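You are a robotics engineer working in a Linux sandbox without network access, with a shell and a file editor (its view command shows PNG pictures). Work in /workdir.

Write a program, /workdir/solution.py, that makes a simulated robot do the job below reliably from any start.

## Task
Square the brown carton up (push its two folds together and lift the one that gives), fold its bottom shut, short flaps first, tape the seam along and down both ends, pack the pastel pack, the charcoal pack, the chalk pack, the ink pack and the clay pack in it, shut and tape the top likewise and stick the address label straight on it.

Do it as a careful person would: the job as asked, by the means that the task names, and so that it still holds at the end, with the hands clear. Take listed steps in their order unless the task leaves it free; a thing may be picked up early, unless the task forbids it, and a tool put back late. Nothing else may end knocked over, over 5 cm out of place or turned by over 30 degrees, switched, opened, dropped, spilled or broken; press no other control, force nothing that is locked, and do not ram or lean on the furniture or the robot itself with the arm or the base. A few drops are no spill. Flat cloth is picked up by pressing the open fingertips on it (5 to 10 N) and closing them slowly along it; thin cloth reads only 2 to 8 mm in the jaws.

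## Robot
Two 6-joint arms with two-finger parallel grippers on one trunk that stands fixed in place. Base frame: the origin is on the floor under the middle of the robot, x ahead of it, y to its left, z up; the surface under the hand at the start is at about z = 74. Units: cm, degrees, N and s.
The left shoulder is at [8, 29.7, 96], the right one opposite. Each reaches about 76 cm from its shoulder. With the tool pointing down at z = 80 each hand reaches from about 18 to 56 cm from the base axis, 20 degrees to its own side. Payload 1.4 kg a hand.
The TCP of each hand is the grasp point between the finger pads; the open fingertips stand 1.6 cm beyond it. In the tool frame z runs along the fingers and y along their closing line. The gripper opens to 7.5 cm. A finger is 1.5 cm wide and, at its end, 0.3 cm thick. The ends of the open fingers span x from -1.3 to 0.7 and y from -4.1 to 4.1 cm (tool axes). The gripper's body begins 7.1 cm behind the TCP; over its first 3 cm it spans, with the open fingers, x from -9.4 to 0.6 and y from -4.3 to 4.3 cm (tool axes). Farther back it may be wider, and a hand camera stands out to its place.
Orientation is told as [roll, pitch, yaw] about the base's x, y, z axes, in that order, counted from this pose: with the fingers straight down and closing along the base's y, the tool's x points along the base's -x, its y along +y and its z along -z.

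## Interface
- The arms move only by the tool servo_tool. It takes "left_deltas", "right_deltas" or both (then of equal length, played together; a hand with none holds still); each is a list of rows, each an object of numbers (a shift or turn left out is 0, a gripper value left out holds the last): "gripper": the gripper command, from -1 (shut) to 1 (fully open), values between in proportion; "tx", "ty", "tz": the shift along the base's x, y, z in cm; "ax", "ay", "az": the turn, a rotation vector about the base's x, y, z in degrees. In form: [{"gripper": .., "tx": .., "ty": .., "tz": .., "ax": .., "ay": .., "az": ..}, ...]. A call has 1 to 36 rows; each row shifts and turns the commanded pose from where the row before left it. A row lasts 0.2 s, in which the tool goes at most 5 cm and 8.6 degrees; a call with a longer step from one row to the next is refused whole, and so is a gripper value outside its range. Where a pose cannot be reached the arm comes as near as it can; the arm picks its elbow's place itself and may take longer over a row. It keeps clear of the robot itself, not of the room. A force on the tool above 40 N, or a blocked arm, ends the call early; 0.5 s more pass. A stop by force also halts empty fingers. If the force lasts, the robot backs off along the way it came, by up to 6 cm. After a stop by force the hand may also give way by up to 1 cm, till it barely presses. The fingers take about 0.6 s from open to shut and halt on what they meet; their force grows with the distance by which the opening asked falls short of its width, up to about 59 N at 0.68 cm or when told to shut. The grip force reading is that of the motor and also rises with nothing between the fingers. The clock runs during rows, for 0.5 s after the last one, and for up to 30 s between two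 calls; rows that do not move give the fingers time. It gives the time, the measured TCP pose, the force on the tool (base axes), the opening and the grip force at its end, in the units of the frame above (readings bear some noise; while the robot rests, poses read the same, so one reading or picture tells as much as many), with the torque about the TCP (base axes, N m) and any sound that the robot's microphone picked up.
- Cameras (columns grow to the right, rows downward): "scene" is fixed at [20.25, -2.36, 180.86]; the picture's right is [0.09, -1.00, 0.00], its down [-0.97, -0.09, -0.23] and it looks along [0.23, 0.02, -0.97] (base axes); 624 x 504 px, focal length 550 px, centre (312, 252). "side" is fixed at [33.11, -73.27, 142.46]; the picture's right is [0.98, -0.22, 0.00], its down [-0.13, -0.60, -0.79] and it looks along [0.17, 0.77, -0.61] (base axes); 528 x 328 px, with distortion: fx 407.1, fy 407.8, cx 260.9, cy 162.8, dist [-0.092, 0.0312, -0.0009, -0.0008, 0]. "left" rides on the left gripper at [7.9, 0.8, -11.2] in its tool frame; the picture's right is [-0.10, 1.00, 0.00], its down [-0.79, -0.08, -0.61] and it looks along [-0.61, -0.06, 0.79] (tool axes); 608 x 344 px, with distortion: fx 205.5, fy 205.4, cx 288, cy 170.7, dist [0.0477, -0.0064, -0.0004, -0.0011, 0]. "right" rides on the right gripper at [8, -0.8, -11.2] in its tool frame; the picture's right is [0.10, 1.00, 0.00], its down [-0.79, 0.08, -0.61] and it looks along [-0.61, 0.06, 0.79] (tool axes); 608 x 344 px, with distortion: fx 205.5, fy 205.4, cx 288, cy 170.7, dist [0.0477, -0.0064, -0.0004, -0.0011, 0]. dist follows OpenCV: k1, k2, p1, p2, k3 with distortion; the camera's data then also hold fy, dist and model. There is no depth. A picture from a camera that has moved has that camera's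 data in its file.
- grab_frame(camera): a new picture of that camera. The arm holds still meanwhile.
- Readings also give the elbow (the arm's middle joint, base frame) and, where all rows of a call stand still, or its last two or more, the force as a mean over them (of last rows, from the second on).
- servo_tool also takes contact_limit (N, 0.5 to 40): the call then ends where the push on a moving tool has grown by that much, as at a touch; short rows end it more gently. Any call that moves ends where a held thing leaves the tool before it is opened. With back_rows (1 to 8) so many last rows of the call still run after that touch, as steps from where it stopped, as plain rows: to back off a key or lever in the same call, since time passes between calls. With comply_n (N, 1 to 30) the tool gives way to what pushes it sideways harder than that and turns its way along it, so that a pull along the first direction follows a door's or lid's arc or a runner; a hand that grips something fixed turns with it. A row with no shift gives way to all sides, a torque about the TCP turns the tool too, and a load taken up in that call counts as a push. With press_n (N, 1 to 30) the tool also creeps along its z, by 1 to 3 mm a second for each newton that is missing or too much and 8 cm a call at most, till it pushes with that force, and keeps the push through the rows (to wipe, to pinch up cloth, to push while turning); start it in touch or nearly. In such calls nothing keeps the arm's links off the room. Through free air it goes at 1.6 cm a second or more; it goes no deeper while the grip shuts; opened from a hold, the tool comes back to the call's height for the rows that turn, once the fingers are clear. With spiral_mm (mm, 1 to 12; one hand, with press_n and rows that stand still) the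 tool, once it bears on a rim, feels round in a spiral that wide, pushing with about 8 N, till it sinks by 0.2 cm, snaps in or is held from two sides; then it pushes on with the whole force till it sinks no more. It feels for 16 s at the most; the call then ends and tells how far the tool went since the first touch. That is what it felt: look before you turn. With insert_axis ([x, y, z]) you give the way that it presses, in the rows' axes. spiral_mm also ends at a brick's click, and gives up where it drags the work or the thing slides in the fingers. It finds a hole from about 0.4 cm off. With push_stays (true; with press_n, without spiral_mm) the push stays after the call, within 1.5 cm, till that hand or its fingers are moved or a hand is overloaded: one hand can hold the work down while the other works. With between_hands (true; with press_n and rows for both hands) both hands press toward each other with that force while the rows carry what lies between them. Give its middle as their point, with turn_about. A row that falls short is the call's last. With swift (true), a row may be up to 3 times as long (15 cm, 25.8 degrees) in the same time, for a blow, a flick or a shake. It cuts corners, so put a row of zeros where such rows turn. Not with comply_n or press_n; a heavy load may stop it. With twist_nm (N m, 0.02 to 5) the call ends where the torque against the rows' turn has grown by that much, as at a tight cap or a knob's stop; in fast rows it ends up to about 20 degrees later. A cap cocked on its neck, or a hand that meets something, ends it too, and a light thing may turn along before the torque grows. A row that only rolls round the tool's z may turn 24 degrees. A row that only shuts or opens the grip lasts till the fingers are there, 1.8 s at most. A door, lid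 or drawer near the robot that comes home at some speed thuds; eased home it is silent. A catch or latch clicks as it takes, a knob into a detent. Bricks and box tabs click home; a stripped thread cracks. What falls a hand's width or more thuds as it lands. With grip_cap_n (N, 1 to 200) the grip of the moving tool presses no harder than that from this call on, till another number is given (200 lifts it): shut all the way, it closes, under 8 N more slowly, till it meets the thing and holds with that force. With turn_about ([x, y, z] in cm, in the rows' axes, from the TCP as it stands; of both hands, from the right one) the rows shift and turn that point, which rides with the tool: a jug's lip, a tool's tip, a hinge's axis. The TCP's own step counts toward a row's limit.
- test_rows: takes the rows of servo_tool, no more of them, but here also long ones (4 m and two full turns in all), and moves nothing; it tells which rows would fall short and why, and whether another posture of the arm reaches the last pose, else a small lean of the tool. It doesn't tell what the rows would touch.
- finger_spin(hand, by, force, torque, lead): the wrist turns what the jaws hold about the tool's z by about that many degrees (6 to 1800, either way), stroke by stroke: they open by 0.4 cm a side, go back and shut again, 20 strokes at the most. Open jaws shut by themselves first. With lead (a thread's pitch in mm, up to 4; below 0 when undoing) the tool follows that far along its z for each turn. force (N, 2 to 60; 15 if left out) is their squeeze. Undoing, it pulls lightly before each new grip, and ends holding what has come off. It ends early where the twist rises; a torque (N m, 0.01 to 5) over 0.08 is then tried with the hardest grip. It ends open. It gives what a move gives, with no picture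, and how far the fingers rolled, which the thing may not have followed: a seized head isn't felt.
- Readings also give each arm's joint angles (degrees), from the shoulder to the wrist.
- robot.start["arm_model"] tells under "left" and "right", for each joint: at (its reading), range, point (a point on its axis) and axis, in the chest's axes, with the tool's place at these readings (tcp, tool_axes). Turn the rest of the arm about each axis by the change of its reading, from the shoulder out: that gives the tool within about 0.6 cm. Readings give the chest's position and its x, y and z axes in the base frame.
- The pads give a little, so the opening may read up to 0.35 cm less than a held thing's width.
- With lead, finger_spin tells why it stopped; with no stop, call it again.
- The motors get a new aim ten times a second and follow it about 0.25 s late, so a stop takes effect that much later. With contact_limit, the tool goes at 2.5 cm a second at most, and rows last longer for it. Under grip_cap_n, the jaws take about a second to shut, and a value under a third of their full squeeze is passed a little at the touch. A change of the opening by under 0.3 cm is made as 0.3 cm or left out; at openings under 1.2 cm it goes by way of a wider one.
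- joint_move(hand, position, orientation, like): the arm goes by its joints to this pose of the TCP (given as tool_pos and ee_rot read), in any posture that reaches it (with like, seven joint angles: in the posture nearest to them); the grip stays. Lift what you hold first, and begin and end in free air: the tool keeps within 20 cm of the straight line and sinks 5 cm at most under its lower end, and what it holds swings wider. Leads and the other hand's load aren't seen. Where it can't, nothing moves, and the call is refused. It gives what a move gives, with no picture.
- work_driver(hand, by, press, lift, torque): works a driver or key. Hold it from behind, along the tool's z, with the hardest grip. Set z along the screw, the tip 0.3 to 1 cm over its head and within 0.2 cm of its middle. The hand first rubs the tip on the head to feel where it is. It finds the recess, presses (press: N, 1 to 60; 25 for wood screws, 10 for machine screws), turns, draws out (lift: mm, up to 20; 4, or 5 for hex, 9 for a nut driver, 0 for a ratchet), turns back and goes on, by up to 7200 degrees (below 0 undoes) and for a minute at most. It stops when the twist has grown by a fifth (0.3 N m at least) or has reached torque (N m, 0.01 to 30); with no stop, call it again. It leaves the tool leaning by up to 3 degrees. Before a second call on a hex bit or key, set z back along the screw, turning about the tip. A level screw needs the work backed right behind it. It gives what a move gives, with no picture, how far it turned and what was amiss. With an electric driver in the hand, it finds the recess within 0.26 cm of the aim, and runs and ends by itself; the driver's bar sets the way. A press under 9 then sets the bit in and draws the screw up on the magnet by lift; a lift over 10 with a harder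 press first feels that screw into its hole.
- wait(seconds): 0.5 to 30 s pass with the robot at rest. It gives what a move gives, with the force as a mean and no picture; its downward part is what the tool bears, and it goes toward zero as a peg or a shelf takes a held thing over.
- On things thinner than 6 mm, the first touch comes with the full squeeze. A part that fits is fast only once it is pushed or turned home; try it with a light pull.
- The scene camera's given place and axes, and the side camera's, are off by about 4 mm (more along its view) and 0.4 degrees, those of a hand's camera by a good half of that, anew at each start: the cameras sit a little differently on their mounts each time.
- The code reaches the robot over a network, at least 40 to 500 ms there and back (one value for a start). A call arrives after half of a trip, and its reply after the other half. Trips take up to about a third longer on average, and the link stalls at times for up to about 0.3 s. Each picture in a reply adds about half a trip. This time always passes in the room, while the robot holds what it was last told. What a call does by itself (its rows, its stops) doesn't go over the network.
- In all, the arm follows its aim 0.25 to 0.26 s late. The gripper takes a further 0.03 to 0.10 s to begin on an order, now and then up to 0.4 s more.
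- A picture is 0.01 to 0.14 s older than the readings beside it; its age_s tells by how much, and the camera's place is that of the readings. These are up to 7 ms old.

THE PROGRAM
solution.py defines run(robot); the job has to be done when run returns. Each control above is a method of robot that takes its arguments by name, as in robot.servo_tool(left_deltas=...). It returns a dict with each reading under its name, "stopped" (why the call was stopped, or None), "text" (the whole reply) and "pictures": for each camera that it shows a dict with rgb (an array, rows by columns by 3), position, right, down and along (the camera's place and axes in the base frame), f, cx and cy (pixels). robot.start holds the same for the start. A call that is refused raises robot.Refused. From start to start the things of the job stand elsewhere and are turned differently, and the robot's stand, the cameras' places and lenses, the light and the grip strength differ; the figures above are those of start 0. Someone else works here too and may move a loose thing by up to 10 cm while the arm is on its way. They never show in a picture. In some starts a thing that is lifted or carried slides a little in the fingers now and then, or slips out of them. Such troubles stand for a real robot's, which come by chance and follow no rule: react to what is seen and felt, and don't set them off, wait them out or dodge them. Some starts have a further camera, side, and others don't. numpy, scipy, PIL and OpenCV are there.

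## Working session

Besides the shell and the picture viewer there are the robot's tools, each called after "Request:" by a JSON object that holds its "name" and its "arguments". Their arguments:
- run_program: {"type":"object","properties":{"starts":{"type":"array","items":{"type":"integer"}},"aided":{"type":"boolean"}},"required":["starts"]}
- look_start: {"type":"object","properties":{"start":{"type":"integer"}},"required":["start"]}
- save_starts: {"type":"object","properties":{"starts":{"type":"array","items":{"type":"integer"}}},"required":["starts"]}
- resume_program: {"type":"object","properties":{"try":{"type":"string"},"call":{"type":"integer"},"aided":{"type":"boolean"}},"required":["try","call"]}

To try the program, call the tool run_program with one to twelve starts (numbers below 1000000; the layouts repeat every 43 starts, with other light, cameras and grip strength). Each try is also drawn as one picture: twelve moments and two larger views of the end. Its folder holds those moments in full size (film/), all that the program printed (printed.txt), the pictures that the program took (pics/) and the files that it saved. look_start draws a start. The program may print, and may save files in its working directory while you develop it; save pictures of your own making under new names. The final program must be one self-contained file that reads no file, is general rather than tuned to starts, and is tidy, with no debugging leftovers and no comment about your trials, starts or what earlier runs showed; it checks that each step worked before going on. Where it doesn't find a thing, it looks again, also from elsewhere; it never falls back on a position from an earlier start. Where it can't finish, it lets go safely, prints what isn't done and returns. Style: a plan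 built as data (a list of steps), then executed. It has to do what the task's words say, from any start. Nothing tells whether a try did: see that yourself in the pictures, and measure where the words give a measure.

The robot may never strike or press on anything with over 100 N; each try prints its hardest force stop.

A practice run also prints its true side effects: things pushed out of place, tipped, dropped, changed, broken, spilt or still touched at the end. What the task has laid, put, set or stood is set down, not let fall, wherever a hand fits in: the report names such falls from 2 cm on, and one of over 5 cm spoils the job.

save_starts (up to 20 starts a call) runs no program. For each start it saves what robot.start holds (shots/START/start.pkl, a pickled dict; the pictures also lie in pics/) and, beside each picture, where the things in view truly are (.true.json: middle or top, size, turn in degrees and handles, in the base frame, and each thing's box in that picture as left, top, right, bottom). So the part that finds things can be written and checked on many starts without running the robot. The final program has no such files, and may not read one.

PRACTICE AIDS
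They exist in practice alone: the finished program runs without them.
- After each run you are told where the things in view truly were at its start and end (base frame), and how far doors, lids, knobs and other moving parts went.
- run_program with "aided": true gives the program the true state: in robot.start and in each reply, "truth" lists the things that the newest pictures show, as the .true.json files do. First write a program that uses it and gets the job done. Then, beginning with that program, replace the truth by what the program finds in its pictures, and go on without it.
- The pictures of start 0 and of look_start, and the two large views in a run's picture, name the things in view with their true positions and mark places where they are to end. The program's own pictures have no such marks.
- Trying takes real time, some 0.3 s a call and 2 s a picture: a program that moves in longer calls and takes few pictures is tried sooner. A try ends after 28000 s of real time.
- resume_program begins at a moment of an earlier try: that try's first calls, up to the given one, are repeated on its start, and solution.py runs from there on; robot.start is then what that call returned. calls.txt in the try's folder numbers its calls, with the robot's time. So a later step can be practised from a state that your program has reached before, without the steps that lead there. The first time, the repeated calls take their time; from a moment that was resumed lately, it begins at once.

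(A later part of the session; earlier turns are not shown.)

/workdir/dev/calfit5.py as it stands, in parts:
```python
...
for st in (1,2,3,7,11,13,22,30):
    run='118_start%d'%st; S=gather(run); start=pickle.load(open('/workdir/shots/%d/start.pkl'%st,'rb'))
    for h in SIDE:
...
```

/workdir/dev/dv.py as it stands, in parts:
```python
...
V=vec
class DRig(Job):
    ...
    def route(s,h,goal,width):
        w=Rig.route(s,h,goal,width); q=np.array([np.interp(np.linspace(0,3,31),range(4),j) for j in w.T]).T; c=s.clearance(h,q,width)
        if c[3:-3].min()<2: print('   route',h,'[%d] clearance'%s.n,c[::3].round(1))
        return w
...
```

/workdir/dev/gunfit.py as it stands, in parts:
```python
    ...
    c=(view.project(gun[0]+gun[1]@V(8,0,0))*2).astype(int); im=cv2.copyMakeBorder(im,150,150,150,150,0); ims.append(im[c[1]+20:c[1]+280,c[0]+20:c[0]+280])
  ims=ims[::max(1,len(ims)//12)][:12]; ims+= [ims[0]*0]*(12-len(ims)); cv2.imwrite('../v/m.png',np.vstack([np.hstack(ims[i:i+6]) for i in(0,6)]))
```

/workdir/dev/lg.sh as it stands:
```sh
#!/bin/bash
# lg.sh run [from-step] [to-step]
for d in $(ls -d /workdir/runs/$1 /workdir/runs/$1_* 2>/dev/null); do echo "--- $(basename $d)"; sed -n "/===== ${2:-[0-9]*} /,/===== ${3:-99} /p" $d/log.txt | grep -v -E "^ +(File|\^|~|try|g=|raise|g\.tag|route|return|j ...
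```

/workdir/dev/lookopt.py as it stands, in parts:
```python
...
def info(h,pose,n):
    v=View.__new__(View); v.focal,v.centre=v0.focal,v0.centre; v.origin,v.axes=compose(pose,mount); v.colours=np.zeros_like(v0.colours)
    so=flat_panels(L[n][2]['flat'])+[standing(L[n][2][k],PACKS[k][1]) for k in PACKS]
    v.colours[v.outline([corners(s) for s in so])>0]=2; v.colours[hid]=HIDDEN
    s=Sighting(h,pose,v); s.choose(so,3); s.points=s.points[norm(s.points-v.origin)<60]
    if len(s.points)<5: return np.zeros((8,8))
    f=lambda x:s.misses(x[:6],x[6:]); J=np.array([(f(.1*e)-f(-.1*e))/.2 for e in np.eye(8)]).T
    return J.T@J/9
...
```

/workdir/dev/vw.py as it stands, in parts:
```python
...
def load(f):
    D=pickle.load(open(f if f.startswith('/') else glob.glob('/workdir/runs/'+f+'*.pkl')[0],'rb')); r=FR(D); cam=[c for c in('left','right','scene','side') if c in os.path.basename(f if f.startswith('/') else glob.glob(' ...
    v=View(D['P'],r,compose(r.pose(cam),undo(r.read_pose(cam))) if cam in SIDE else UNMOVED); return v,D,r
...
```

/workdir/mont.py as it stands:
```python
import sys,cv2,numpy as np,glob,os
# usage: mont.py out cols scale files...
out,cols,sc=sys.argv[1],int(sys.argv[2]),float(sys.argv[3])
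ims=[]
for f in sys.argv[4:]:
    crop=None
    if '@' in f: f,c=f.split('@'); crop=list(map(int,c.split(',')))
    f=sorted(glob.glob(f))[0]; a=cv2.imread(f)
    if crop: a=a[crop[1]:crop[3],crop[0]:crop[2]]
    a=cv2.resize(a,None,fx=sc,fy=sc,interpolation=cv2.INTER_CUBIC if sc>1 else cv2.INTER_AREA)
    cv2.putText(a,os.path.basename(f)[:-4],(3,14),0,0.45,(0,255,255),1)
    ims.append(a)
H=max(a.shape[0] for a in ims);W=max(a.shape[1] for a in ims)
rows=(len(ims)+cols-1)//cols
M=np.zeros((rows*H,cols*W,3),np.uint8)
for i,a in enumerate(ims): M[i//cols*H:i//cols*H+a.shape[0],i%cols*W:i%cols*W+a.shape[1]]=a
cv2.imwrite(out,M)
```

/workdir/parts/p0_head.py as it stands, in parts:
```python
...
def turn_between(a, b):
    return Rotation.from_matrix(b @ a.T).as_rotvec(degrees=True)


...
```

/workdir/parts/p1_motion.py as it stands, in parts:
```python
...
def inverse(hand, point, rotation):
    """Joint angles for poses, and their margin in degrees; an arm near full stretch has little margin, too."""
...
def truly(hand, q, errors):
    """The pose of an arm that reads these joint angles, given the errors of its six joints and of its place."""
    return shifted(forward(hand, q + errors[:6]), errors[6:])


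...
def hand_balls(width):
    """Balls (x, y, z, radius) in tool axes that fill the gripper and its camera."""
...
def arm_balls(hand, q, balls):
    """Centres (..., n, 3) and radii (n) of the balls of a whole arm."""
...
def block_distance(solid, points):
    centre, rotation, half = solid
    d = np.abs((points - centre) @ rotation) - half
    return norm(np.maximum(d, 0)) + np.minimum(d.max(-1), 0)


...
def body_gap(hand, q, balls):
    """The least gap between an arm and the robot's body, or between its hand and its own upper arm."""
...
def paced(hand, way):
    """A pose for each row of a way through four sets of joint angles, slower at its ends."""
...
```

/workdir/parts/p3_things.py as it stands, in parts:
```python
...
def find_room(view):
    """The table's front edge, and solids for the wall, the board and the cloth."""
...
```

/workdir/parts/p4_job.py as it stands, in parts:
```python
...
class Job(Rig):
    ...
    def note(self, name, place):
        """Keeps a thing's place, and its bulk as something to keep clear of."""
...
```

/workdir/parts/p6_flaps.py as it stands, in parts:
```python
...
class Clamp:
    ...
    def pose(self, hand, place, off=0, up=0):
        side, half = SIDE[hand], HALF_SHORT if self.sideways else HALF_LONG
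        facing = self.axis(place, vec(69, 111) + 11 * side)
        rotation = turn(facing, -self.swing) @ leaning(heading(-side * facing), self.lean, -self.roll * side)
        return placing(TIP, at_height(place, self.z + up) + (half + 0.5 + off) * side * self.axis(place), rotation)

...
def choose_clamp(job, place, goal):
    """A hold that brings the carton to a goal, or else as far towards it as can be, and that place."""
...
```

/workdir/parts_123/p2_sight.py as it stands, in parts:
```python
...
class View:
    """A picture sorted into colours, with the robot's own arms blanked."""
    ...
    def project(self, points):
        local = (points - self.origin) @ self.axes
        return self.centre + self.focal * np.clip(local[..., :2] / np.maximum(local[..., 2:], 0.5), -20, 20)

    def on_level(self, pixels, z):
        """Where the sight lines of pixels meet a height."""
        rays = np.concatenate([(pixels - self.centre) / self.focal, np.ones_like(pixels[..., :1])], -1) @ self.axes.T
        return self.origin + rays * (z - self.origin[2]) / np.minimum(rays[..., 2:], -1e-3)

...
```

```bash
cd /workdir; for s in 8 16 13 7; do ls runs/124_start$s/pics | grep right.png | sed -n 14,17p | tr '\n' ' '; done; A=runs/124_start3/pics; B=runs/124_start2/pics; python3 mont.py v/m.png 2 1.25 $A/435_right.png $A/441_right.png $B/304_right.png $B/307_right.png $(ls runs/124_start8/pics/*right.png | sed -n 16p) $(ls runs/124_start16/pics/*right.png | sed -n 16p)
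```

```text
273_right.png 296_right.png 299_right.png 302_right.png 332_right.png 335_right.png 338_right.png 341_right.png 265_right.png 274_right.png 297_right.png 300_right.png 288_right.png 291_right.png 294_right.png 297_right.png 
```

View /workdir/v/m.png

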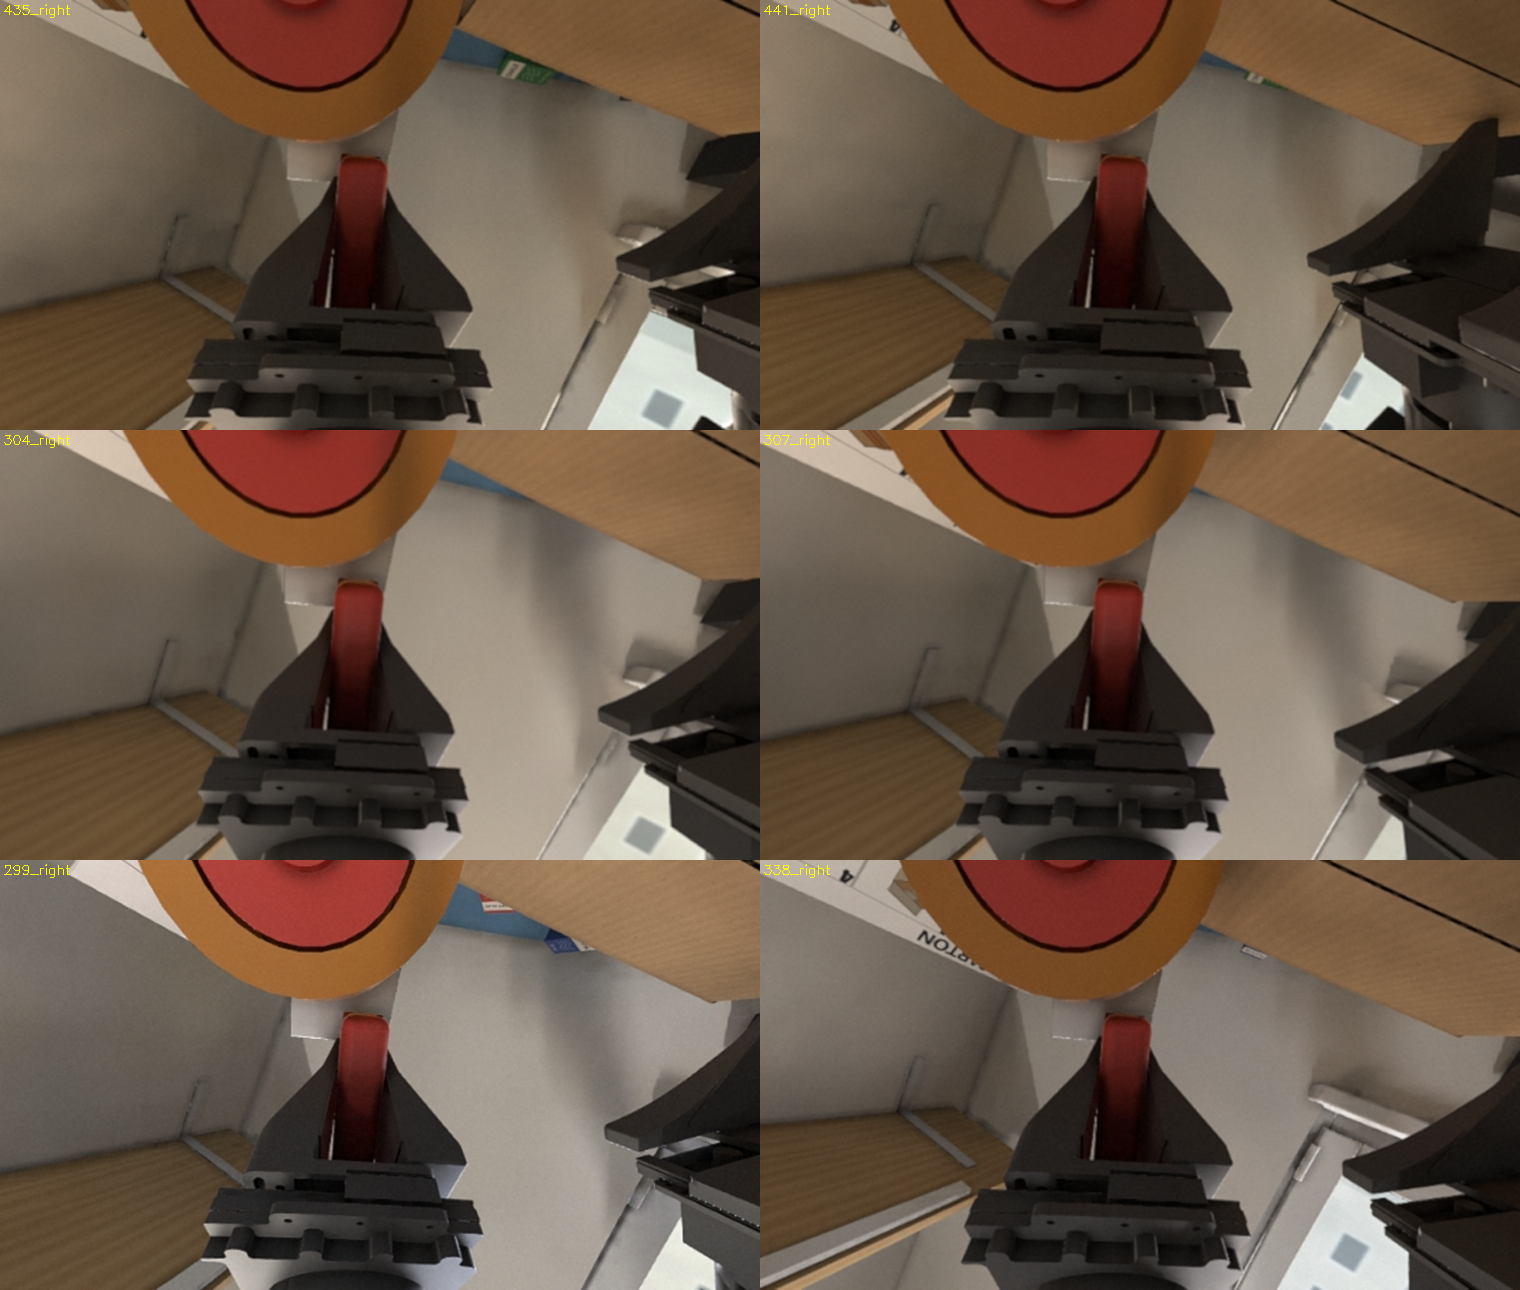

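```bash
cd /workdir/dev; cat > rol2.py <<'E'
import re,glob,sys,numpy as np
np.set_printoptions(precision=1,suppress=True,linewidth=200)
for f in sorted(sum([glob.glob('/workdir/runs/%s_*/log.txt'%r) for r in sys.argv[1:]],[])):
    P=None
    def out():
        if P and P[0]: print(f.split('/')[3].ljust(12),'  '.join('%s sway %4.1f seen %4.1f b %4.1f |'%(n,*np.nanmedian(np.array(p),0)) if p else '' for n,p in zip(('up','top','end','down'),P)))
    for l in open(f):
        m=re.search(r'roller \[([^\]]*)\] \[([^\]]*)\] (\S+) (\S+) \| true \[([^\]]*)\]',l)
        if not m: continue
        g,a,t=[np.array(m[i].split(),float) for i in(1,2,5)]; sw=np.nan if m[4]=='None' else float(m[4])
        if g[0]==-17 and g[1]==-2.5: out(); P=[[],[],[],[]]
        k=0 if g[2]==70 and len(g)>3 else 1 if len(g)==5 and 40<g[2]<69 else 2 if len(g)==5 and g[2]==38 else 3 if len(g)==4 and g[2]==38 else None
        if k is not None and P: P[k].append([a[2]+np.nan_to_num(sw)-t[2],sw,t[2]])
    out()
E
python3 -W ignore rol2.py 121 122 123 124
```

```text
123_start13  up sway  2.8 seen  2.6 b  0.2 |  top sway  2.4 seen  2.9 b  0.3 |  end sway  2.2 seen  3.1 b  0.6 |  down sway  1.3 seen  2.5 b  0.9 |
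123_start13  up sway  2.1 seen  2.5 b  0.8 |  top sway  2.0 seen  2.8 b  0.4 |  end sway  2.3 seen  3.1 b  0.4 |  down sway  1.6 seen  2.5 b  0.8 |
123_start16  up sway  1.6 seen  nan b -1.7 |  top sway  0.8 seen  0.9 b -0.6 |  end sway  0.2 seen  0.8 b  0.5 |  down sway -0.4 seen -0.1 b  0.4 |
123_start22  up sway  1.3 seen  nan b -1.4 |  top sway  0.8 seen  1.4 b  0.1 |  end sway  0.5 seen  0.8 b -0.1 |  down sway  0.0 seen  0.0 b -0.2 |
123_start22  up sway  0.4 seen  nan b -0.4 |  top sway  0.2 seen  1.2 b  0.7 |  end sway  0.5 seen  0.8 b -0.2 |  down sway  0.2 seen  0.1 b -0.1 |
123_start4   up sway  1.2 seen  nan b -1.1 |  top sway  0.5 seen -0.2 b -0.8 |  end sway  0.2 seen  0.2 b -0.1 |  down sway -0.6 seen -0.1 b  0.3 |
123_start4   up sway  1.9 seen  nan b -2.0 |  top sway  1.3 seen  1.6 b -1.1 |  end sway  1.1 seen  1.4 b  0.2 |  down sway  0.5 seen  0.7 b  0.1 |
123_start4   up sway  1.2 seen  nan b -1.6 |  top sway  0.6 seen  0.1 b -0.5 |  end sway  0.5 seen  1.0 b  0.2 |  down sway -0.4 seen  0.4 b  0.7 |
124_start13  up sway  2.9 seen  2.7 b  0.1 |  top sway  2.4 seen  3.0 b  0.4 |  end sway  2.2 seen  3.2 b  0.6 |  down sway  1.2 seen  2.6 b  1.1 |
124_start13  up sway  2.1 seen  2.4 b  1.0 |  top sway  2.0 seen  2.8 b  0.6 |  end sway  2.2 seen  3.4 b  0.6 |  down sway  1.5 seen  2.5 b  1.0 |
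124_start16  up sway  1.0 seen  nan b -0.1 |  top sway  0.3 seen  1.0 b  0.4 |  end sway  0.2 seen  0.7 b  0.6 |  down sway -1.0 seen  0.0 b  0.8 |
124_start2   up sway  2.4 seen  2.3 b -0.3 |  top sway  2.0 seen  2.3 b  0.8 |  end sway  1.8 seen  1.9 b -0.4 |  down sway  0.8 seen  1.4 b  0.3 |
124_start2   up sway  2.6 seen  2.6 b -0.6 |  top sway  2.2 seen  2.3 b  0.7 |  end sway  2.0 seen  1.2 b -1.1 |  down sway  0.8 seen  1.4 b  0.3 |
124_start3   up sway  1.4 seen -1.0 b -2.4 |  top sway  0.7 seen -0.6 b -1.5 |  end sway  0.1 seen  0.4 b -0.1 |  down sway -1.2 seen -0.1 b  0.9 |
124_start3   up sway  1.1 seen -1.6 b -2.9 |  top sway  0.4 seen -0.8 b -1.6 |  end sway -0.3 seen -0.2 b -0.2 |  down sway -1.3 seen -0.7 b  0.4 |
124_start7   up sway  1.5 seen  2.1 b  0.3 |  top sway  1.0 seen  2.5 b  1.6 |    
124_start7   up sway  1.0 seen  1.9 b  0.6 |  top sway  0.4 seen  2.2 b  2.0 |    
124_start7   up sway  1.5 seen  2.2 b  0.2 |  top sway  0.9 seen  2.5 b  1.9 |    
124_start8   up sway  0.3 seen  nan b  1.1 |  top sway  0.2 seen  2.6 b  1.2 |  end sway  0.5 seen  0.7 b  0.0 |  down sway  0.4 seen  0.4 b -0.5 |
124_start8   up sway  1.2 seen  nan b -0.1 |  top sway  0.9 seen  2.4 b  0.3 |  end sway  1.1 seen  1.2 b  0.2 |  down sway  1.0 seen  1.1 b  0.2 |
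```

```bash
cd /workdir; W=150 dev/lg.sh 124_start7 12 99 | awk '/^\[29[0-9] /{f=1} /^\[31[0-9] /{f=0} f' | cut -c1-150; W=150 dev/lg.sh 124_start16 14 15 | cut -c1-150;  W=150 dev/lg.sh 124_start16 20 99 | grep -v -E "\] (left|right) [0-9]+ [0-9]+ " | cut -c1-140 | head -70
```

```text
[292 t532] roller [-12.4 1.7 70. 3.5 3. ] [-11.2 1.3 0.5] 2.1 2.6 | true [-11.3 1. 2. 71.9] F [0.6 -0.6 -4.8]
[295 t537] roller [-10.2 1.2 68. 0. -5. ] [-9.5 1.2 0.2] 1.7 2.1 | true [-9.6 1.1 1.5 69.4] F [2.5 0.7 3.5]
 SOUND [296] heard: rip
[298 t540] roller [-8.3 1.2 66. 0.5 -5. ] [-8.7 1.1 -0.3] 2.0 2.6 | true [-9. 1.1 1.3 65.5] F [2.7 0.8 4.4]
[301 t543] roller [-6.4 1.2 66. 0.5 -5. ] [-7.2 1.1 0.1] 2.4 2.6 | true [-7.5 1.1 1.7 65. ] F [3.3 0.9 3.6]
[304 t546] roller [-4.5 1.2 66. 0.5 -5. ] [-5.3 1.1 0.2] 2.4 2.4 | true [-5.5 1.1 1.7 65. ] F [3.3 1.7 4.2]
 !! [305] ['left hand out of reach, approached as far as the arm can: row 4 (row 4: the arm would meet the other arm; short by 1.0 cm and 3.0 degrees)
TROUBLE [305] Failed tape:236 > tape_down_second_end:192 > line:259 > follow:256 > play:232
Could not tape the bottom: the move was stopped: out of reach
 SOUND [307] heard: rip
 SOUND [308] heard: rip
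 !! [308] ['left hand out of reach, approached as far as the arm can: row 5 (row 5: the arm would meet the other arm; short by 1.1 cm and 0.0 degrees)
 SOUND [310] heard: snap
===== 12 tape the bottom
--- 124_start16
===== 14 turn it over
[454 t680] seek carton [43. -0.1 91.2 89.5] err [-0.6 0.5 0.2] bb91 fb91 lb96 rb100
[457 t687] seek carton [43. -0.1 91.2 89.6] err [-0.6 0.5 0.2] bb91 lb96 rb100
[466 t703] hung | c [42.6 1.8 85.5] yaw 89 lb96 rb97
 !! [467] stopped in row 11 (left hand): the force on the tool passed its limit at 40 N (the readings are from after the
[467] l t706.5 p[41. 14.7 84.4] e[0.8 2.1 -8.1] r[5. -1. 2.] m29 F[-0.9 3.1 0.5] w0.0
[467] r t706.5 p[41.1 -10.6 84.7] e[1. -2.4 -7.9] r[-4. -1. -3.] m29 F[0.6 -2.5 0. ] w0.0
TROUBLE [467] Failed turn_over:298 > carry:227 > follow:256 > play:232
Could not turn it over: the move was stopped: stopped in row 11 (left hand): the force on the tool passed its limit at 40 N (the readings are from aft
===== 14 turn it over
[473 t718] seek carton [40.5 2. 90.5 90.5] 
[476 t727] seek carton [40.5 2.1 90.4 90.4] err [-0.8 0.4 0.4] lb95 rb97
[485 t741] hung | c [42.3 1.8 85.8] yaw 89 lb95 rb97
[489 t750] left [36. 18. 11. 8. 6. 6. 5. 6. 7.] 
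[490 t750] seek carton [42. 2.2 89.9 91.4] err [-0.8 0.4 0.9] fb91 lb94
===== 15 pack the pastel pack
--- 124_start16
===== 20 fold the top's right short flap
[665 t1003] seek carton [41.5 1.6 91.8 91.1] err [-0.6 0.3 0.8]
[667 t1008] seek carton [41.5 1.7 91.8 90.2] err [-0.6 0.4 0.8]
[671 t1013] hold left 0.3 | c [42.1 1.3 79.2] yaw 91
[685 t1038] bent [172.1 6.2 0.3] | c [42.1 1.2 79.2] yaw 91 lt169
===== 21 fold the top's left short flap
[691 t1050] hold right 0.3 | c [42. 1.1 79.2] yaw 91 lt100
[707 t1076] bent [169.1 6. 0.2] | c [42. 1.2 79.2] yaw 91 lt100 rt167
===== 22 fold the top's far long flap
[711 t1083] seek carton [41.3 1.6 92.3 92.1] err [-0.7 0.4 1.3] lt100 rt99
 !! [712] stopped in row 12 (left hand): the force on the tool passed its limit at 54 N (the readings are from after the
[712] l t1086.8 p[37.7 24.5 86.8] e[-3.1 10.1 -6.4] r[-19. 9. 23.] m32 F[0. -0.5 -2.5] w0.0
[712] r t1086.8 p[33.6 -10.7 93.7] e[-0.5 -0.1 -1.1] r[-2. 1. -0.] m43 F[-0.4 -0.5 -0.9] w5.0
TROUBLE [712] Failed fold_long:185 > steer:275 > take:234 > travel:323
Could not fold the top's far long flap: the move was stopped: stopped in row 12 (left hand): the force on the tool passed its limit at 54 N 
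===== 22 fold the top's far long flap
[719 t1101] seek carton [41.3 1.6 91.4 91.1] err [-0.6 0.4 0.4] lt100 rt99
[722 t1111] seek carton [41.3 1.6 91.4 91.1] err [-0.6 0.4 0.4] lt100 rt99
[728 t1122] seek carton [40.1 5. 130.8 90. ] err [-0.7 0.3 -0.2] lt100 rt98
[728 t1122] steer 52.4 False 10 [42. 0. 153.] [42. 0. 153.] [40.1 5. 130.8] 
[730 t1125] seek carton [40.1 5. 131. 89.7] err [-0.7 0.4 0. ] lt100 rt98
[733 t1134] seek carton [40.1 5.1 131.1 90. ] err [-0.7 0.4 0.1] lt100 rt98
[739 t1144] seek carton [42.1 0.9 157. 89.5] err [-0.8 0.5 -0. ] lt100 rt98
[739 t1144] steer 42 True 10 [42. 0. 153.] [42. 0. 153.] [42.1 0.9 157. ] 
[741 t1146] seek carton [42.3 0.8 157. 89.3] err [-0.7 0.5 -0. ] lt100 rt98
[741 t1146] steer 42 True 10 [42. 0. 153.] [41.9 -0.7 149.8] [42.3 0.8 157. ] 
[743 t1149] seek carton [42.2 0.8 157. 89.8] err [-0.8 0.5 0. ] lt100 rt98
[745 t1153] seek carton [42.2 0.7 156.9 89.4] err [-0.8 0.5 -0.1] lt100 rt98
[752 t1164] far 23 17 7.1 1.6 8.3 0.0 -0.0 | c [42.6 0.4 79.4] yaw 159 bt17 lt100 rt98
[754 t1165] far 27 20 6.9 1.8 9.4 -0.7 0.0 | c [42.6 0.5 79.2] yaw 160 bt21 lt100 rt98
[756 t1167] far 30 24 6.8 1.8 10.5 -1.0 0.1 | c [42.6 0.5 79.2] yaw 160 bt25 lt100 rt98
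[758 t1168] far 34 31 6.8 1.8 11.6 -1.1 0.1 | c [42.6 0.5 79.2] yaw 160 bt31 lt100 rt98
[760 t1170] far 41 41 6.3 2.1 12.4 -1.2 0.1 | c [42.6 0.5 79.2] yaw 160 bt40 lt100 rt98
[762 t1171] far 51 50 5.3 2.7 12.8 -1.2 0.1 | c [42.6 0.5 79.2] yaw 160 bt48 lt100 rt98
[764 t1173] far 60 61 4.4 3.2 13.0 -0.8 0.0 | c [42.6 0.5 79.2] yaw 160 bt57 lt100 rt98
[766 t1174] far 71 68 3.4 3.5 13.0 -0.3 -0.0 | c [42.6 0.5 79.2] yaw 160 bt61 lt100 rt98
[768 t1175] far 78 72 3.3 3.6 13.0 0.4 -0.0 | c [42.6 0.5 79.2] yaw 160 bt66 lt100 rt98
[770 t1177] far 82 77 3.0 3.8 13.0 0.6 -0.1 | c [42.6 0.5 79.2] yaw 160 bt68 lt100 rt98
[772 t1178] far 87 85 2.4 3.8 13.0 0.6 -0.1 | c [42.6 0.5 79.2] yaw 160 bt72 lt100 rt98
TROUBLE [774] Failed fold_long:196 > finish:143
Could not fold the top's far long flap: the fingers slid off the far flap
===== 22 fold the top's far long flap
[780 t1193] seek carton [41.8 0.9 160.3 89.9] err [-0.8 0.4 0.3] bt39 rt98
[783 t1202] seek carton [41.7 0.9 160.2 89.8] err [-0.8 0.4 0.2] bt39 lt100 rt98
[789 t1210] seek carton [41.9 1.1 160.5 89.3] err [-0.8 0.5 0.5] bt39 lt100 rt98
[789 t1210] steer 42 True 10 [42. 0. 153.] [42. 0. 153.] [41.9 1.1 160.5] 
[791 t1212] seek carton [41.9 1.1 160.3 89.4] err [-0.8 0.5 0.3] bt39 lt100 rt98
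[794 t1219] seek carton [41.9 1.1 160.6 89.7] err [-0.8 0.4 0.6] bt39 lt100 rt98
[800 t1228] seek carton [42. 1.1 160.4 89.5] err [-0.7 0.4 0.4] bt39 lt100 rt98
[800 t1228] steer 42 True 10 [42. 0. 153.] [42. 0. 153.] [42. 1.1 160.4] 
[802 t1230] seek carton [42. 1.1 160.3 89.9] err [-0.7 0.5 0.3] bt39 lt100 rt98
[804 t1234] seek carton [42. 1.1 160.3 89.8] err [-0.7 0.5 0.3] bt39 lt100 rt98
[811 t1245] far 77 55 2.8 2.8 8.3 0.0 -0.1 | c [42.8 0.7 79.2] yaw 160 bt52 lt100 rt98
[813 t1246] far 65 67 3.5 3.7 11.4 0.6 -0.0 | c [42.8 0.7 79.2] yaw 160 bt63 lt100 rt98
[815 t1247] far 77 75 3.4 3.8 11.4 0.6 -0.0 | c [42.8 0.7 79.2] yaw 160 bt69 lt100 rt98
[817 t1249] far 85 85 2.8 3.9 12.0 0.6 -0.0 | c [42.8 0.7 79.2] yaw 160 bt76 lt100 rt98
TROUBLE [819] Failed fold_long:196 > finish:143
the fingers slid off the far flap
```

```bash
cd /workdir; grep -h -E "\] far [0-9]" runs/124_start8/log.txt runs/124_start13/log.txt runs/124_start16/log.txt | sed -E 's/ +/ /g; s/shear [0-9]+//; s/ (bb|fb|lb|rb)(9[0-9]|10[0-9])//g' | awk '$4==23{n=0} n++<4' | cut -c1-110; P=runs/124_start16/pics; ls $P | grep scene.png | awk -F_ '$1>790 && $1<850' | tr '\n' ' '; cd dev; cat > t9.py <<'E'
from dv import *
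g,_=pickle.load(open('/workdir/runs/124_start16/ck_21.pkl','rb'))
print(g.aim['left'][0],g.solids['wall'],g.front,g.work)
g.note('carton',V(41.3,1.6,92.3,92))
c,to=choose_clamp(g,g.places['carton'][:3],V(42,0,153)); print(c.lean,c.swing,c.roll,to)
goal=c.pose('left',g.places['carton'],2.5); print(goal[0], inverse('left',*goal), inverse('left',*g.aim['left']))
w=Rig.route(g,'left',goal,0); P=paced('left',w)
balls=hand_balls(0)
for p in P:
    q=inverse('left',*p)[0]; cs,r=arm_balls('left',q,balls)
    d={k:(block_distance(s,cs)-r) for k,s in g.solids.items()}; k=sorted(d,key=lambda k:d[k].min())[:2]
    print(p[0].round(1),q.round(),[(n,round(d[n].min(),1),int(d[n].argmin())) for n in k],round(float(body_gap('left',q,balls)),1))
E
OMP_NUM_THREADS=1 python3 t9.py
```

```text
[193 t341] far 23 24 6.0 -0.4 8.3 0.0 -0.4 | c [40.7 1.2 86.8] yaw 149  fb25
[195 t343] far 34 37 5.9 -0.2 8.6 -0.2 -0.4 | c [40.6 1.2 86.8] yaw 149  fb40
[197 t344] far 47 51 5.5 -0.1 8.5 -0.4 -0.4 | c [40.6 1.2 86.6] yaw 149  bt3 fb52
[199 t345] far 61 66 5.4 -0.0 8.4 -0.4 -0.4 | c [40.6 1.2 86.6] yaw 149  bt3 fb68
[666 t962] far 23 22 6.1 0.0 8.3 0.0 -0.2 | c [39.8 0.3 79.4] yaw 151  bt22 lt100 rt100
[668 t963] far 32 36 5.7 0.2 8.7 -0.2 -0.2 | c [39.7 0.3 79.2] yaw 152  bt37 lt100 rt100
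[670 t964] far 46 51 5.6 0.2 8.7 -0.3 -0.2 | c [39.7 0.3 79.2] yaw 152  bt52 lt100 rt100
[672 t965] far 61 66 5.5 0.3 8.5 -0.4 -0.3 | c [39.7 0.3 79.2] yaw 152  bt67 lt100 rt100
[195 t352] far 23 20 6.0 -0.1 8.3 0.0 -0.6 | c [40. -0.5 86.8] yaw 153  fb19
[197 t354] far 30 37 5.9 0.4 9.0 -0.2 -0.6 | c [39.8 -0.4 86.8] yaw 153  fb39
[199 t355] far 47 56 5.6 0.5 8.5 -0.4 -0.6 | c [39.6 -0.4 86.6] yaw 153  fb56
[201 t356] far 66 74 5.3 0.7 7.9 -0.5 -0.6 | c [39.6 -0.3 86.6] yaw 153  fb75
[690 t1004] far 23 25 5.9 0.2 8.3 0.0 0.1 | c [40.6 -1. 79.2] yaw 156  bt25 lt98 rt93
[692 t1006] far 35 39 5.9 0.2 8.4 -0.2 0.1 | c [40.6 -1. 79.2] yaw 156  bt39 lt98 rt93
[694 t1007] far 49 51 5.8 0.3 8.3 -0.4 0.1 | c [40.6 -1. 79.2] yaw 156  bt52 lt98 rt93
[696 t1008] far 61 64 5.7 0.3 8.4 -0.5 0.1 | c [40.6 -1. 79.2] yaw 156  bt65 lt98 rt93
[228 t416] far 23 30 6.0 -0.2 8.3 0.0 -0.0 | c [44. 1.9 86.8] yaw 150  fb30 lb89
[230 t418] far 40 46 5.7 0.2 7.8 -0.2 -0.0 | c [43.8 2. 86.6] yaw 151  fb44 lb89
[232 t419] far 56 60 5.7 0.3 7.5 -0.4 -0.0 | c [43.8 2. 86.6] yaw 151  fb57 lb89
[234 t421] far 70 75 4.9 0.6 7.3 -0.6 -0.1 | c [43.8 2. 86.6] yaw 151  fb71 lb89
[752 t1164] far 23 17 7.1 1.6 8.3 0.0 -0.0 | c [42.6 0.4 79.4] yaw 159  bt17 lt100 rt98
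[754 t1165] far 27 20 6.9 1.8 9.4 -0.7 0.0 | c [42.6 0.5 79.2] yaw 160  bt21 lt100 rt98
[756 t1167] far 30 24 6.8 1.8 10.5 -1.0 0.1 | c [42.6 0.5 79.2] yaw 160  bt25 lt100 rt98
[758 t1168] far 34 31 6.8 1.8 11.6 -1.1 0.1 | c [42.6 0.5 79.2] yaw 160  bt31 lt100 rt98
791_scene.png 793_scene.png 795_scene.png 803_scene.png 806_scene.png 812_scene.png 814_scene.png 817_scene.png 823_scene.png 825_scene.png 827_scene.png 834_scene.png 836_scene.png 838_scene.png 840_scene.png [40.79 14.38 93.2 ] (array([ 50.  ,  48.61, 110.  ]), array([[1., 0., 0.],
       [0., 1., 0.],
       [0., 0., 1.]]), array([90.,  5., 60.])) 32.46548107141322 [42.  0.]
52.4 10 10 [ 42.   0. 153.]
[40.51 17.05 82.36] (array([  4.39,  22.5 , 125.18,  14.13,  39.23, -69.55]), np.float64(37.234958871495266)) (array([ 27.48,  15.7 ,  97.5 ,  52.27,  84.35, -61.09]), np.float64(31.931189991047845))
[39.2 17.  94. ] [ 24.  12. 100.  55.  84. -59.] [('carton', np.float64(3.1), 8), ('body left', np.float64(5.2), 7)] 5.2
[36.7 20.2 95.1] [ 20.   6. 104.  59.  83. -56.] [('body left', np.float64(5.4), 7), ('carton', np.float64(6.4), 12)] 5.4
[33.8 23.2 96. ] [ 16.   1. 107.  63.  82. -53.] [('body left', np.float64(5.5), 7), ('wall', np.float64(8.4), 36)] 5.5
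[31.5 25.3 96.3] [ 11.  -3. 111.  66.  80. -51.] [('body left', np.float64(5.5), 7), ('wall', np.float64(6.5), 36)] 5.5
[34.4 26.  94.3] [  6.  -0. 112.  57.  74. -52.] [('wall', np.float64(5.3), 36), ('body left', np.float64(5.5), 7)] 5.5
[37.3 27.2 92.5] [  0.   3. 114.  49.  69. -52.] [('wall', np.float64(3.7), 36), ('body left', np.float64(5.5), 7)] 5.5
[38.9 25.8 90.3] [ -0.   7. 116.  42.  63. -55.] [('wall', np.float64(4.1), 36), ('body left', np.float64(5.4), 7)] 5.4
[39.9 23.6 88.1] [  1.  11. 118.  35.  57. -59.] [('wall', np.float64(5.2), 36), ('body left', np.float64(5.3), 7)] 5.3
[40.5 21.5 86.1] [  2.  14. 120.  29.  52. -62.] [('body left', np.float64(5.1), 7), ('wall', np.float64(6.5), 36)] 5.1
[40.7 19.6 84.5] [  3.  18. 122.  23.  47. -65.] [('body left', np.float64(4.9), 7), ('carton', np.float64(5.1), 8)] 4.9
[40.7 18.2 83.3] [  4.  20. 124.  18.  43. -68.] [('carton', np.float64(3.7), 8), ('body left', np.float64(4.8), 7)] 4.8
[40.5 17.  82.4] [  4.  22. 125.  14.  39. -70.] [('carton', np.float64(2.5), 8), ('body left', np.float64(4.7), 7)] 4.7
```

```bash
cd /workdir; P=runs/124_start16/pics; python3 mont.py v/m.png 3 0.85 $P/791_scene.png $P/803_scene.png $P/834_scene.png $P/840_scene.png $(ls $P/*side.png | head -1) $P/004_scene.png; grep -n "route" runs/124_start16/log.txt | tail -8 | cut -c1-140
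```

```text
98:   route left [190] clearance [1.5 3.9 4.7 4.8 4.7 4.6 4.5 4.4 4.4 1.6 0.1]
112:   route left [208] clearance [0.2 1.7 3.2 4.5 4.5 4.3 4.2 4.1 4.3 4.4 2.5]
128:   route left [243] clearance [ 1.5  3.8  4.8  4.8  4.8  4.8  4.8  4.8  3.4  0.8 -1.6]
184:   route left [362] clearance [2.5 3.8 4.4 4.7 4.8 4.7 4.5 4.2 2.7 1.8 1.1]
248:   route left [504] clearance [2.4 3.7 3.8 3.9 3.8 3.6 3.3 2.8 2.2 1.4 0.7]
321:   route left [693] clearance [1.5 2.8 4.  4.7 4.7 4.7 4.7 4.7 3.2 2.  0.1]
346:   route left [730] clearance [0.2 0.5 1.8 4.7 4.8 4.8 4.1 3.2 3.1 3.4 2.4]
378:   route left [807] clearance [ 2.3  3.5  3.6  3.7  3.9  3.1  3.3  3.2  1.4 -0.4 -2. ]
```

View /workdir/v/m.png

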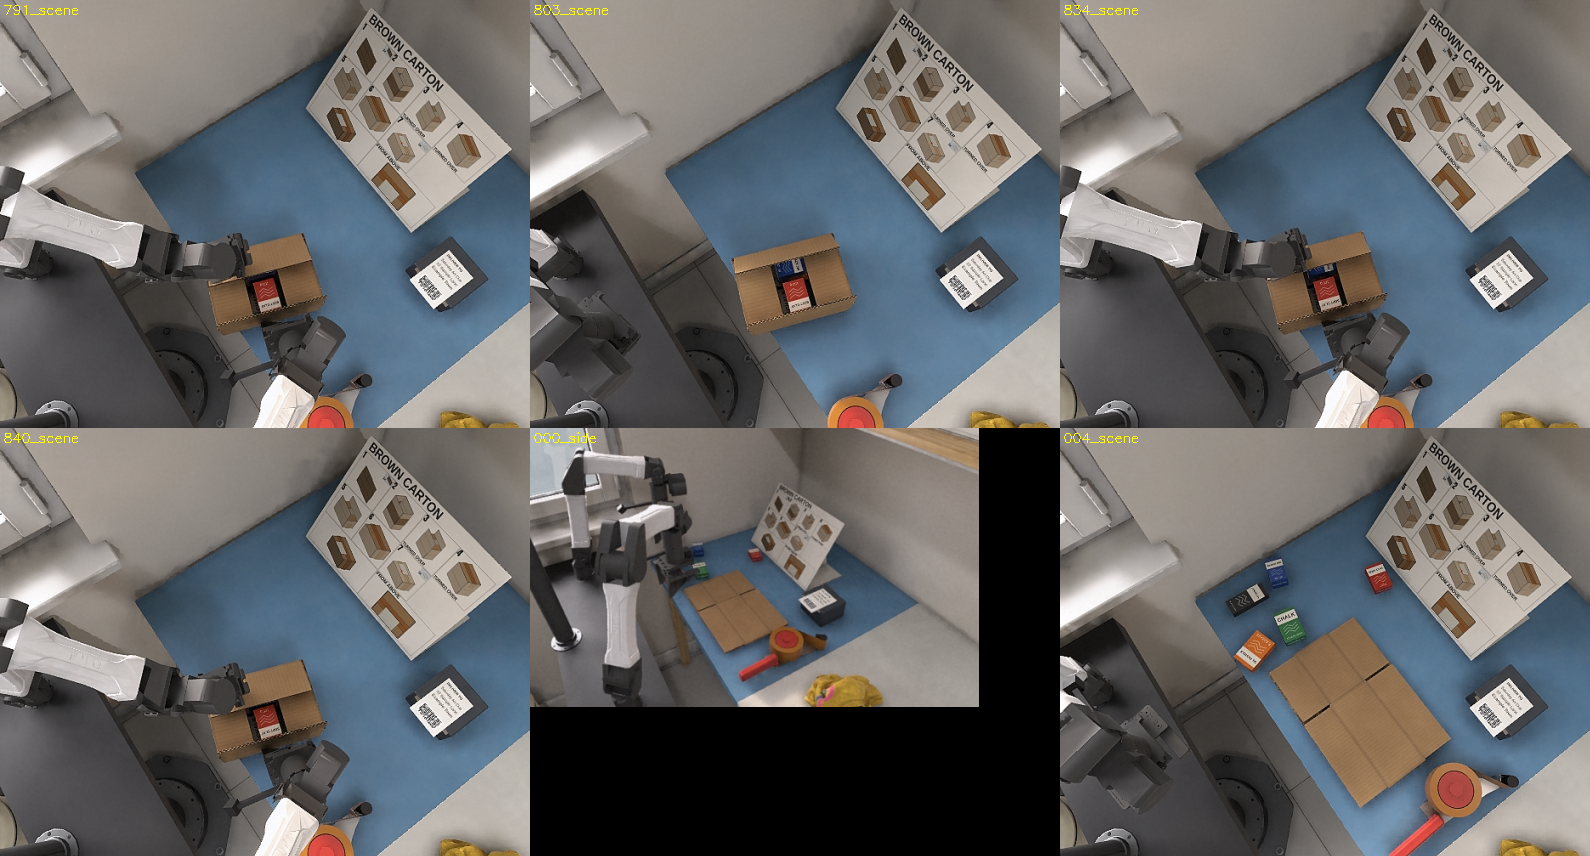

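```bash
cd /workdir; grep -h "54 N" runs/124_start16/log.txt | tail -1 | cut -c1-600; cd dev; cat >> t9.py <<'E'
R=Rotation.from_rotvec(V(-19,9,23),degrees=True).as_matrix()@g.aim['left'][1]; p=(V(37.7,24.5,86.8),R)
q=inverse('left',*p)[0]; cs,r=arm_balls('left',q,balls)
d={k:(block_distance(s,cs)-r) for k,s in g.solids.items()}; k=sorted(d,key=lambda k:d[k].min())[:4]
print('STOP',q.round(),[(n,round(d[n].min(),1),int(d[n].argmin())) for n in k]); print(cs[[2,3,4,5,6,33,36]].round(1),r[[2,3,4,5,6,33,36]])
for f in sorted(glob.glob('/workdir/runs/124_start16/p*_s2[12]_*.pkl')):
    D=pickle.load(open(f,'rb')); r=D['r']
    P=truly('left',inverse('left',V(*r['left_tool_pos']),Rotation.from_euler('xyz',r['left_ee_rot'],degrees=True).as_matrix()@DOWN)[0],D['errors']['left'])
    print(D['n'],(P[0]-D['aim']['left'][0]).round(1),turn_between(D['aim']['left'][1],P[1]).round(),P[0].round())
E
OMP_NUM_THREADS=1 python3 t9.py | sed -n '/STOP/,$p'
```

```text
Could not fold the top's far long flap: the move was stopped: stopped in row 12 (left hand): the force on the tool passed its limit at 54 N (the readings are from after the stop); the commanded pose is now the measured one
STOP [  3.  10. 120.  38.  64. -58.] [('wall', np.float64(5.0), 36), ('body left', np.float64(5.3), 7), ('carton', np.float64(8.1), 22), ('table', np.float64(11.4), 9)]
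[[ 24.   29.1 116.4]
 [ 29.7  28.8 113.6]
 [ 35.3  28.6 110.8]
 [ 36.8  28.5 103.5]
 [ 41.9  28.2 104.6]
 [ 37.5  26.6  99.9]
 [ 32.2  36.6  93.5]] [3.6 3.6 4.  4.  3.4 3.3 2. ]
711 [ 0.5 -0.4 -0. ] [ 0. -0. -0.] [41. 14. 93.]
719 [-0.5  1.5  2.4] [ 5. -2.  3.] [ 11.  13. 101.]
722 [-0.1  1.9  2.9] [4. 0. 6.] [41. 19. 85.]
728 [-1.2  2.2  1.4] [4. 5. 4.] [33.  7. 88.]
730 [-0.2  1.6  2. ] [3. 2. 5.] [28. 14. 87.]
733 [-0.3  2.1  2.7] [6. 2. 2.] [48. 15. 85.]
739 [0.8 4.1 1. ] [10.  1.  2.] [44. 10. 85.]
741 [0.8 4.8 1. ] [10.  1.  3.] [44.  9. 85.]
743 [-0.7  1.2  1.6] [5. 4. 1.] [46. 12. 87.]
745 [-0.8  1.3  1.7] [5. 4. 1.] [46. 12. 87.]
780 [0.2 1.2 2.4] [ 4. -4.  4.] [ 11.  12. 101.]
783 [-1.   1.8  2.8] [6. 4. 2.] [44. 14. 85.]
789 [0.7 3.6 2.5] [ 8. -0.  2.] [44.  9. 86.]
791 [-0.4  1.3  2.2] [5. 3. 1.] [46. 13. 88.]
794 [0.5 1.2 3.5] [4. 1. 2.] [46. 13. 86.]
800 [0.8 3.6 2.4] [ 8. -0.  2.] [44.  9. 86.]
802 [-0.6  1.2  1.7] [5. 4. 1.] [46. 13. 87.]
804 [-0.8  1.3  1.7] [5. 4. 1.] [46. 13. 87.]
```

```bash
cd /workdir/dev; cat > sill.py <<'E'
from dv import *
ims=[];info=[]
for n in range(40):
    S=pickle.load(open('/workdir/shots/%d/start.pkl'%n,'rb')); v=View(S['pictures']['scene']); f,so=find_room(v); w=so['wall'][0][1]-6
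    px=v.project(V(f-5,w-6,92)); info.append((n,f,w,px))
    if 30<px[0]<594 and 30<px[1]<474: ims.append((n,v,px,f,w))
print([(n,round(f),round(w)) for n,v,px,f,w in ims])
out=[]
for n,v,px,f,w in ims[:12]:
    im=np.pad(v.rgb,((100,100),(100,100),(0,0))); x,y=(px+100).astype(int); c=cv2.resize(im[y-75:y+75,x-90:x+90],None,fx=2,fy=2,interpolation=cv2.INTER_CUBIC).copy()
    cv2.putText(c,'%d f%.0f w%.0f (%d,%d)'%(n,f,w,x-190,y-175),(3,14),0,0.5,(255,255,0),1); out.append(c)
while len(out)%4: out.append(0*out[0])
cv2.imwrite('../v/m.png',np.vstack([np.hstack(out[i:i+4]) for i in range(0,len(out),4)])[:,:,::-1])
E
OMP_NUM_THREADS=1 python3 sill.py
```

```text
[(0, 27, 42), (1, 22, 43), (2, 17, 42), (3, 18, 42), (4, 22, 43), (6, 23, 43), (8, 18, 42), (9, 22, 43), (10, 33, 48), (12, 34, 43), (13, 23, 44), (14, 22, 43), (16, 33, 43), (17, 22, 43), (18, 17, 52), (19, 23, 43), (20, 32, 49), (22, 18, 43), (23, 23, 43), (24, 18, 53), (25, 23, 43), (27, 18, 42), (28, 33, 42), (29, 22, 43), (30, 23, 43), (31, 28, 43), (32, 23, 43), (34, 18, 48), (35, 18, 43), (36, 18, 43), (37, 16, 44), (38, 23, 42), (39, 23, 43)]
```

View /workdir/v/m.png

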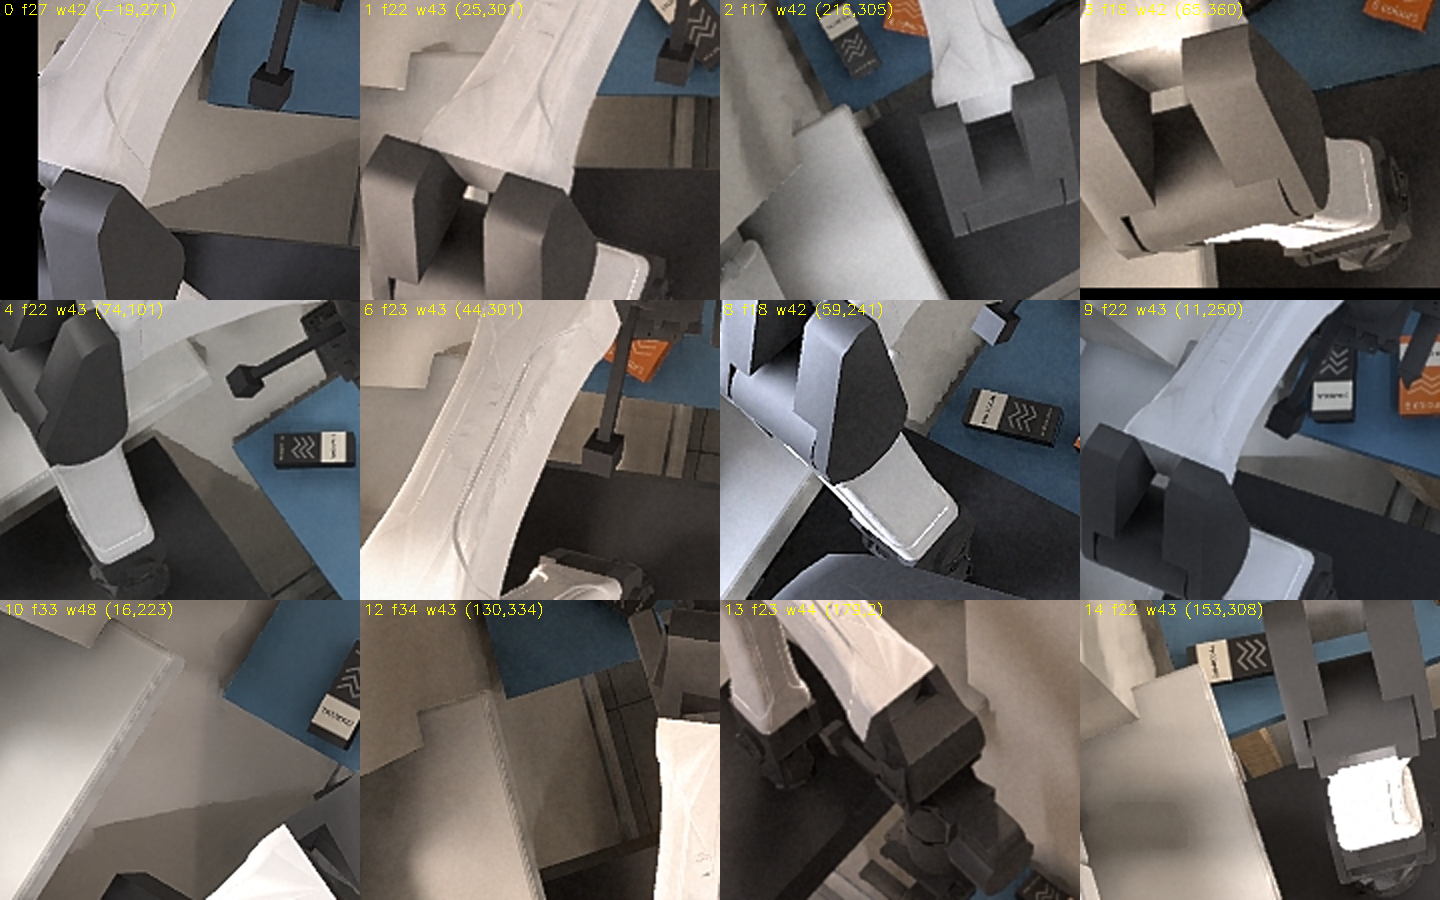

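```bash
cd /workdir/dev; cat > sill2.py <<'E'
from dv import *
from scipy.optimize import least_squares
obs={2:(281,358.5),4:(177.5,140),10:(106.5,253),12:(197.5,379),14:(210.5,339),16:(141,147)}
D=[]
for n,px in obs.items():
    S=pickle.load(open('/workdir/shots/%d/start.pkl'%n,'rb')); v=View(S['pictures']['scene']); f,so=find_room(v); w=so['wall'][0][1]-6
    D.append((v,V(f,w,0),V(*px))); print(n,v.origin,f,w,[ (v.on_level(V(*px),z)-V(f,w,0)).round(1) for z in (85,95,105)])
r=least_squares(lambda x:np.concatenate([v.project(o+x)-px for v,o,px in D]),[0,-5,95]); print(r.x,r.fun)
E
OMP_NUM_THREADS=1 python3 sill2.py
```

```text
2 [ 20.92  30.01 183.32] 17.225632290460148 42.096259968117806 [array([ 1.4, -2.8, 85. ]), array([ 1.6, -3.8, 95. ]), array([  1.9,  -4.7, 105. ])]
4 [ 19.84 -12.11 182.6 ] 21.878610687418067 42.570637063087496 [array([ 2. ,  3.6, 85. ]), array([ 1.6, -2.3, 95. ]), array([  1.2,  -8.3, 105. ])]
10 [ 36.48   8.39 181.09] 33.033948944804834 47.892448461020365 [array([ 1.3,  1. , 85. ]), array([ 1.5, -3.2, 95. ]), array([  1.7,  -7.4, 105. ])]
12 [ 36.04  17.44 184.15] 33.94441240645543 42.771269888935926 [array([ 1.3, -1.7, 85. ]), array([ 1.4, -4. , 95. ]), array([  1.5,  -6.4, 105. ])]
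14 [ -3.06  32.61 210.46] 22.03872027536273 43.43321991941041 [array([ 6. , -2.7, 85. ]), array([ 3.5, -3.4, 95. ]), array([  1.1,  -4. , 105. ])]
16 [ 32.01 -14.43 177.78] 32.666032364347316 42.562071913971 [array([ 2.9,  6.8, 85. ]), array([ 2.5, -0. , 95. ]), array([  2.1,  -6.9, 105. ])]
[ 1.83 -4.49 99.79] [ 1.   -1.11 -0.2  -3.77 -3.24 -3.72 -4.64 -1.    5.79  1.19  0.66  6.59]
```

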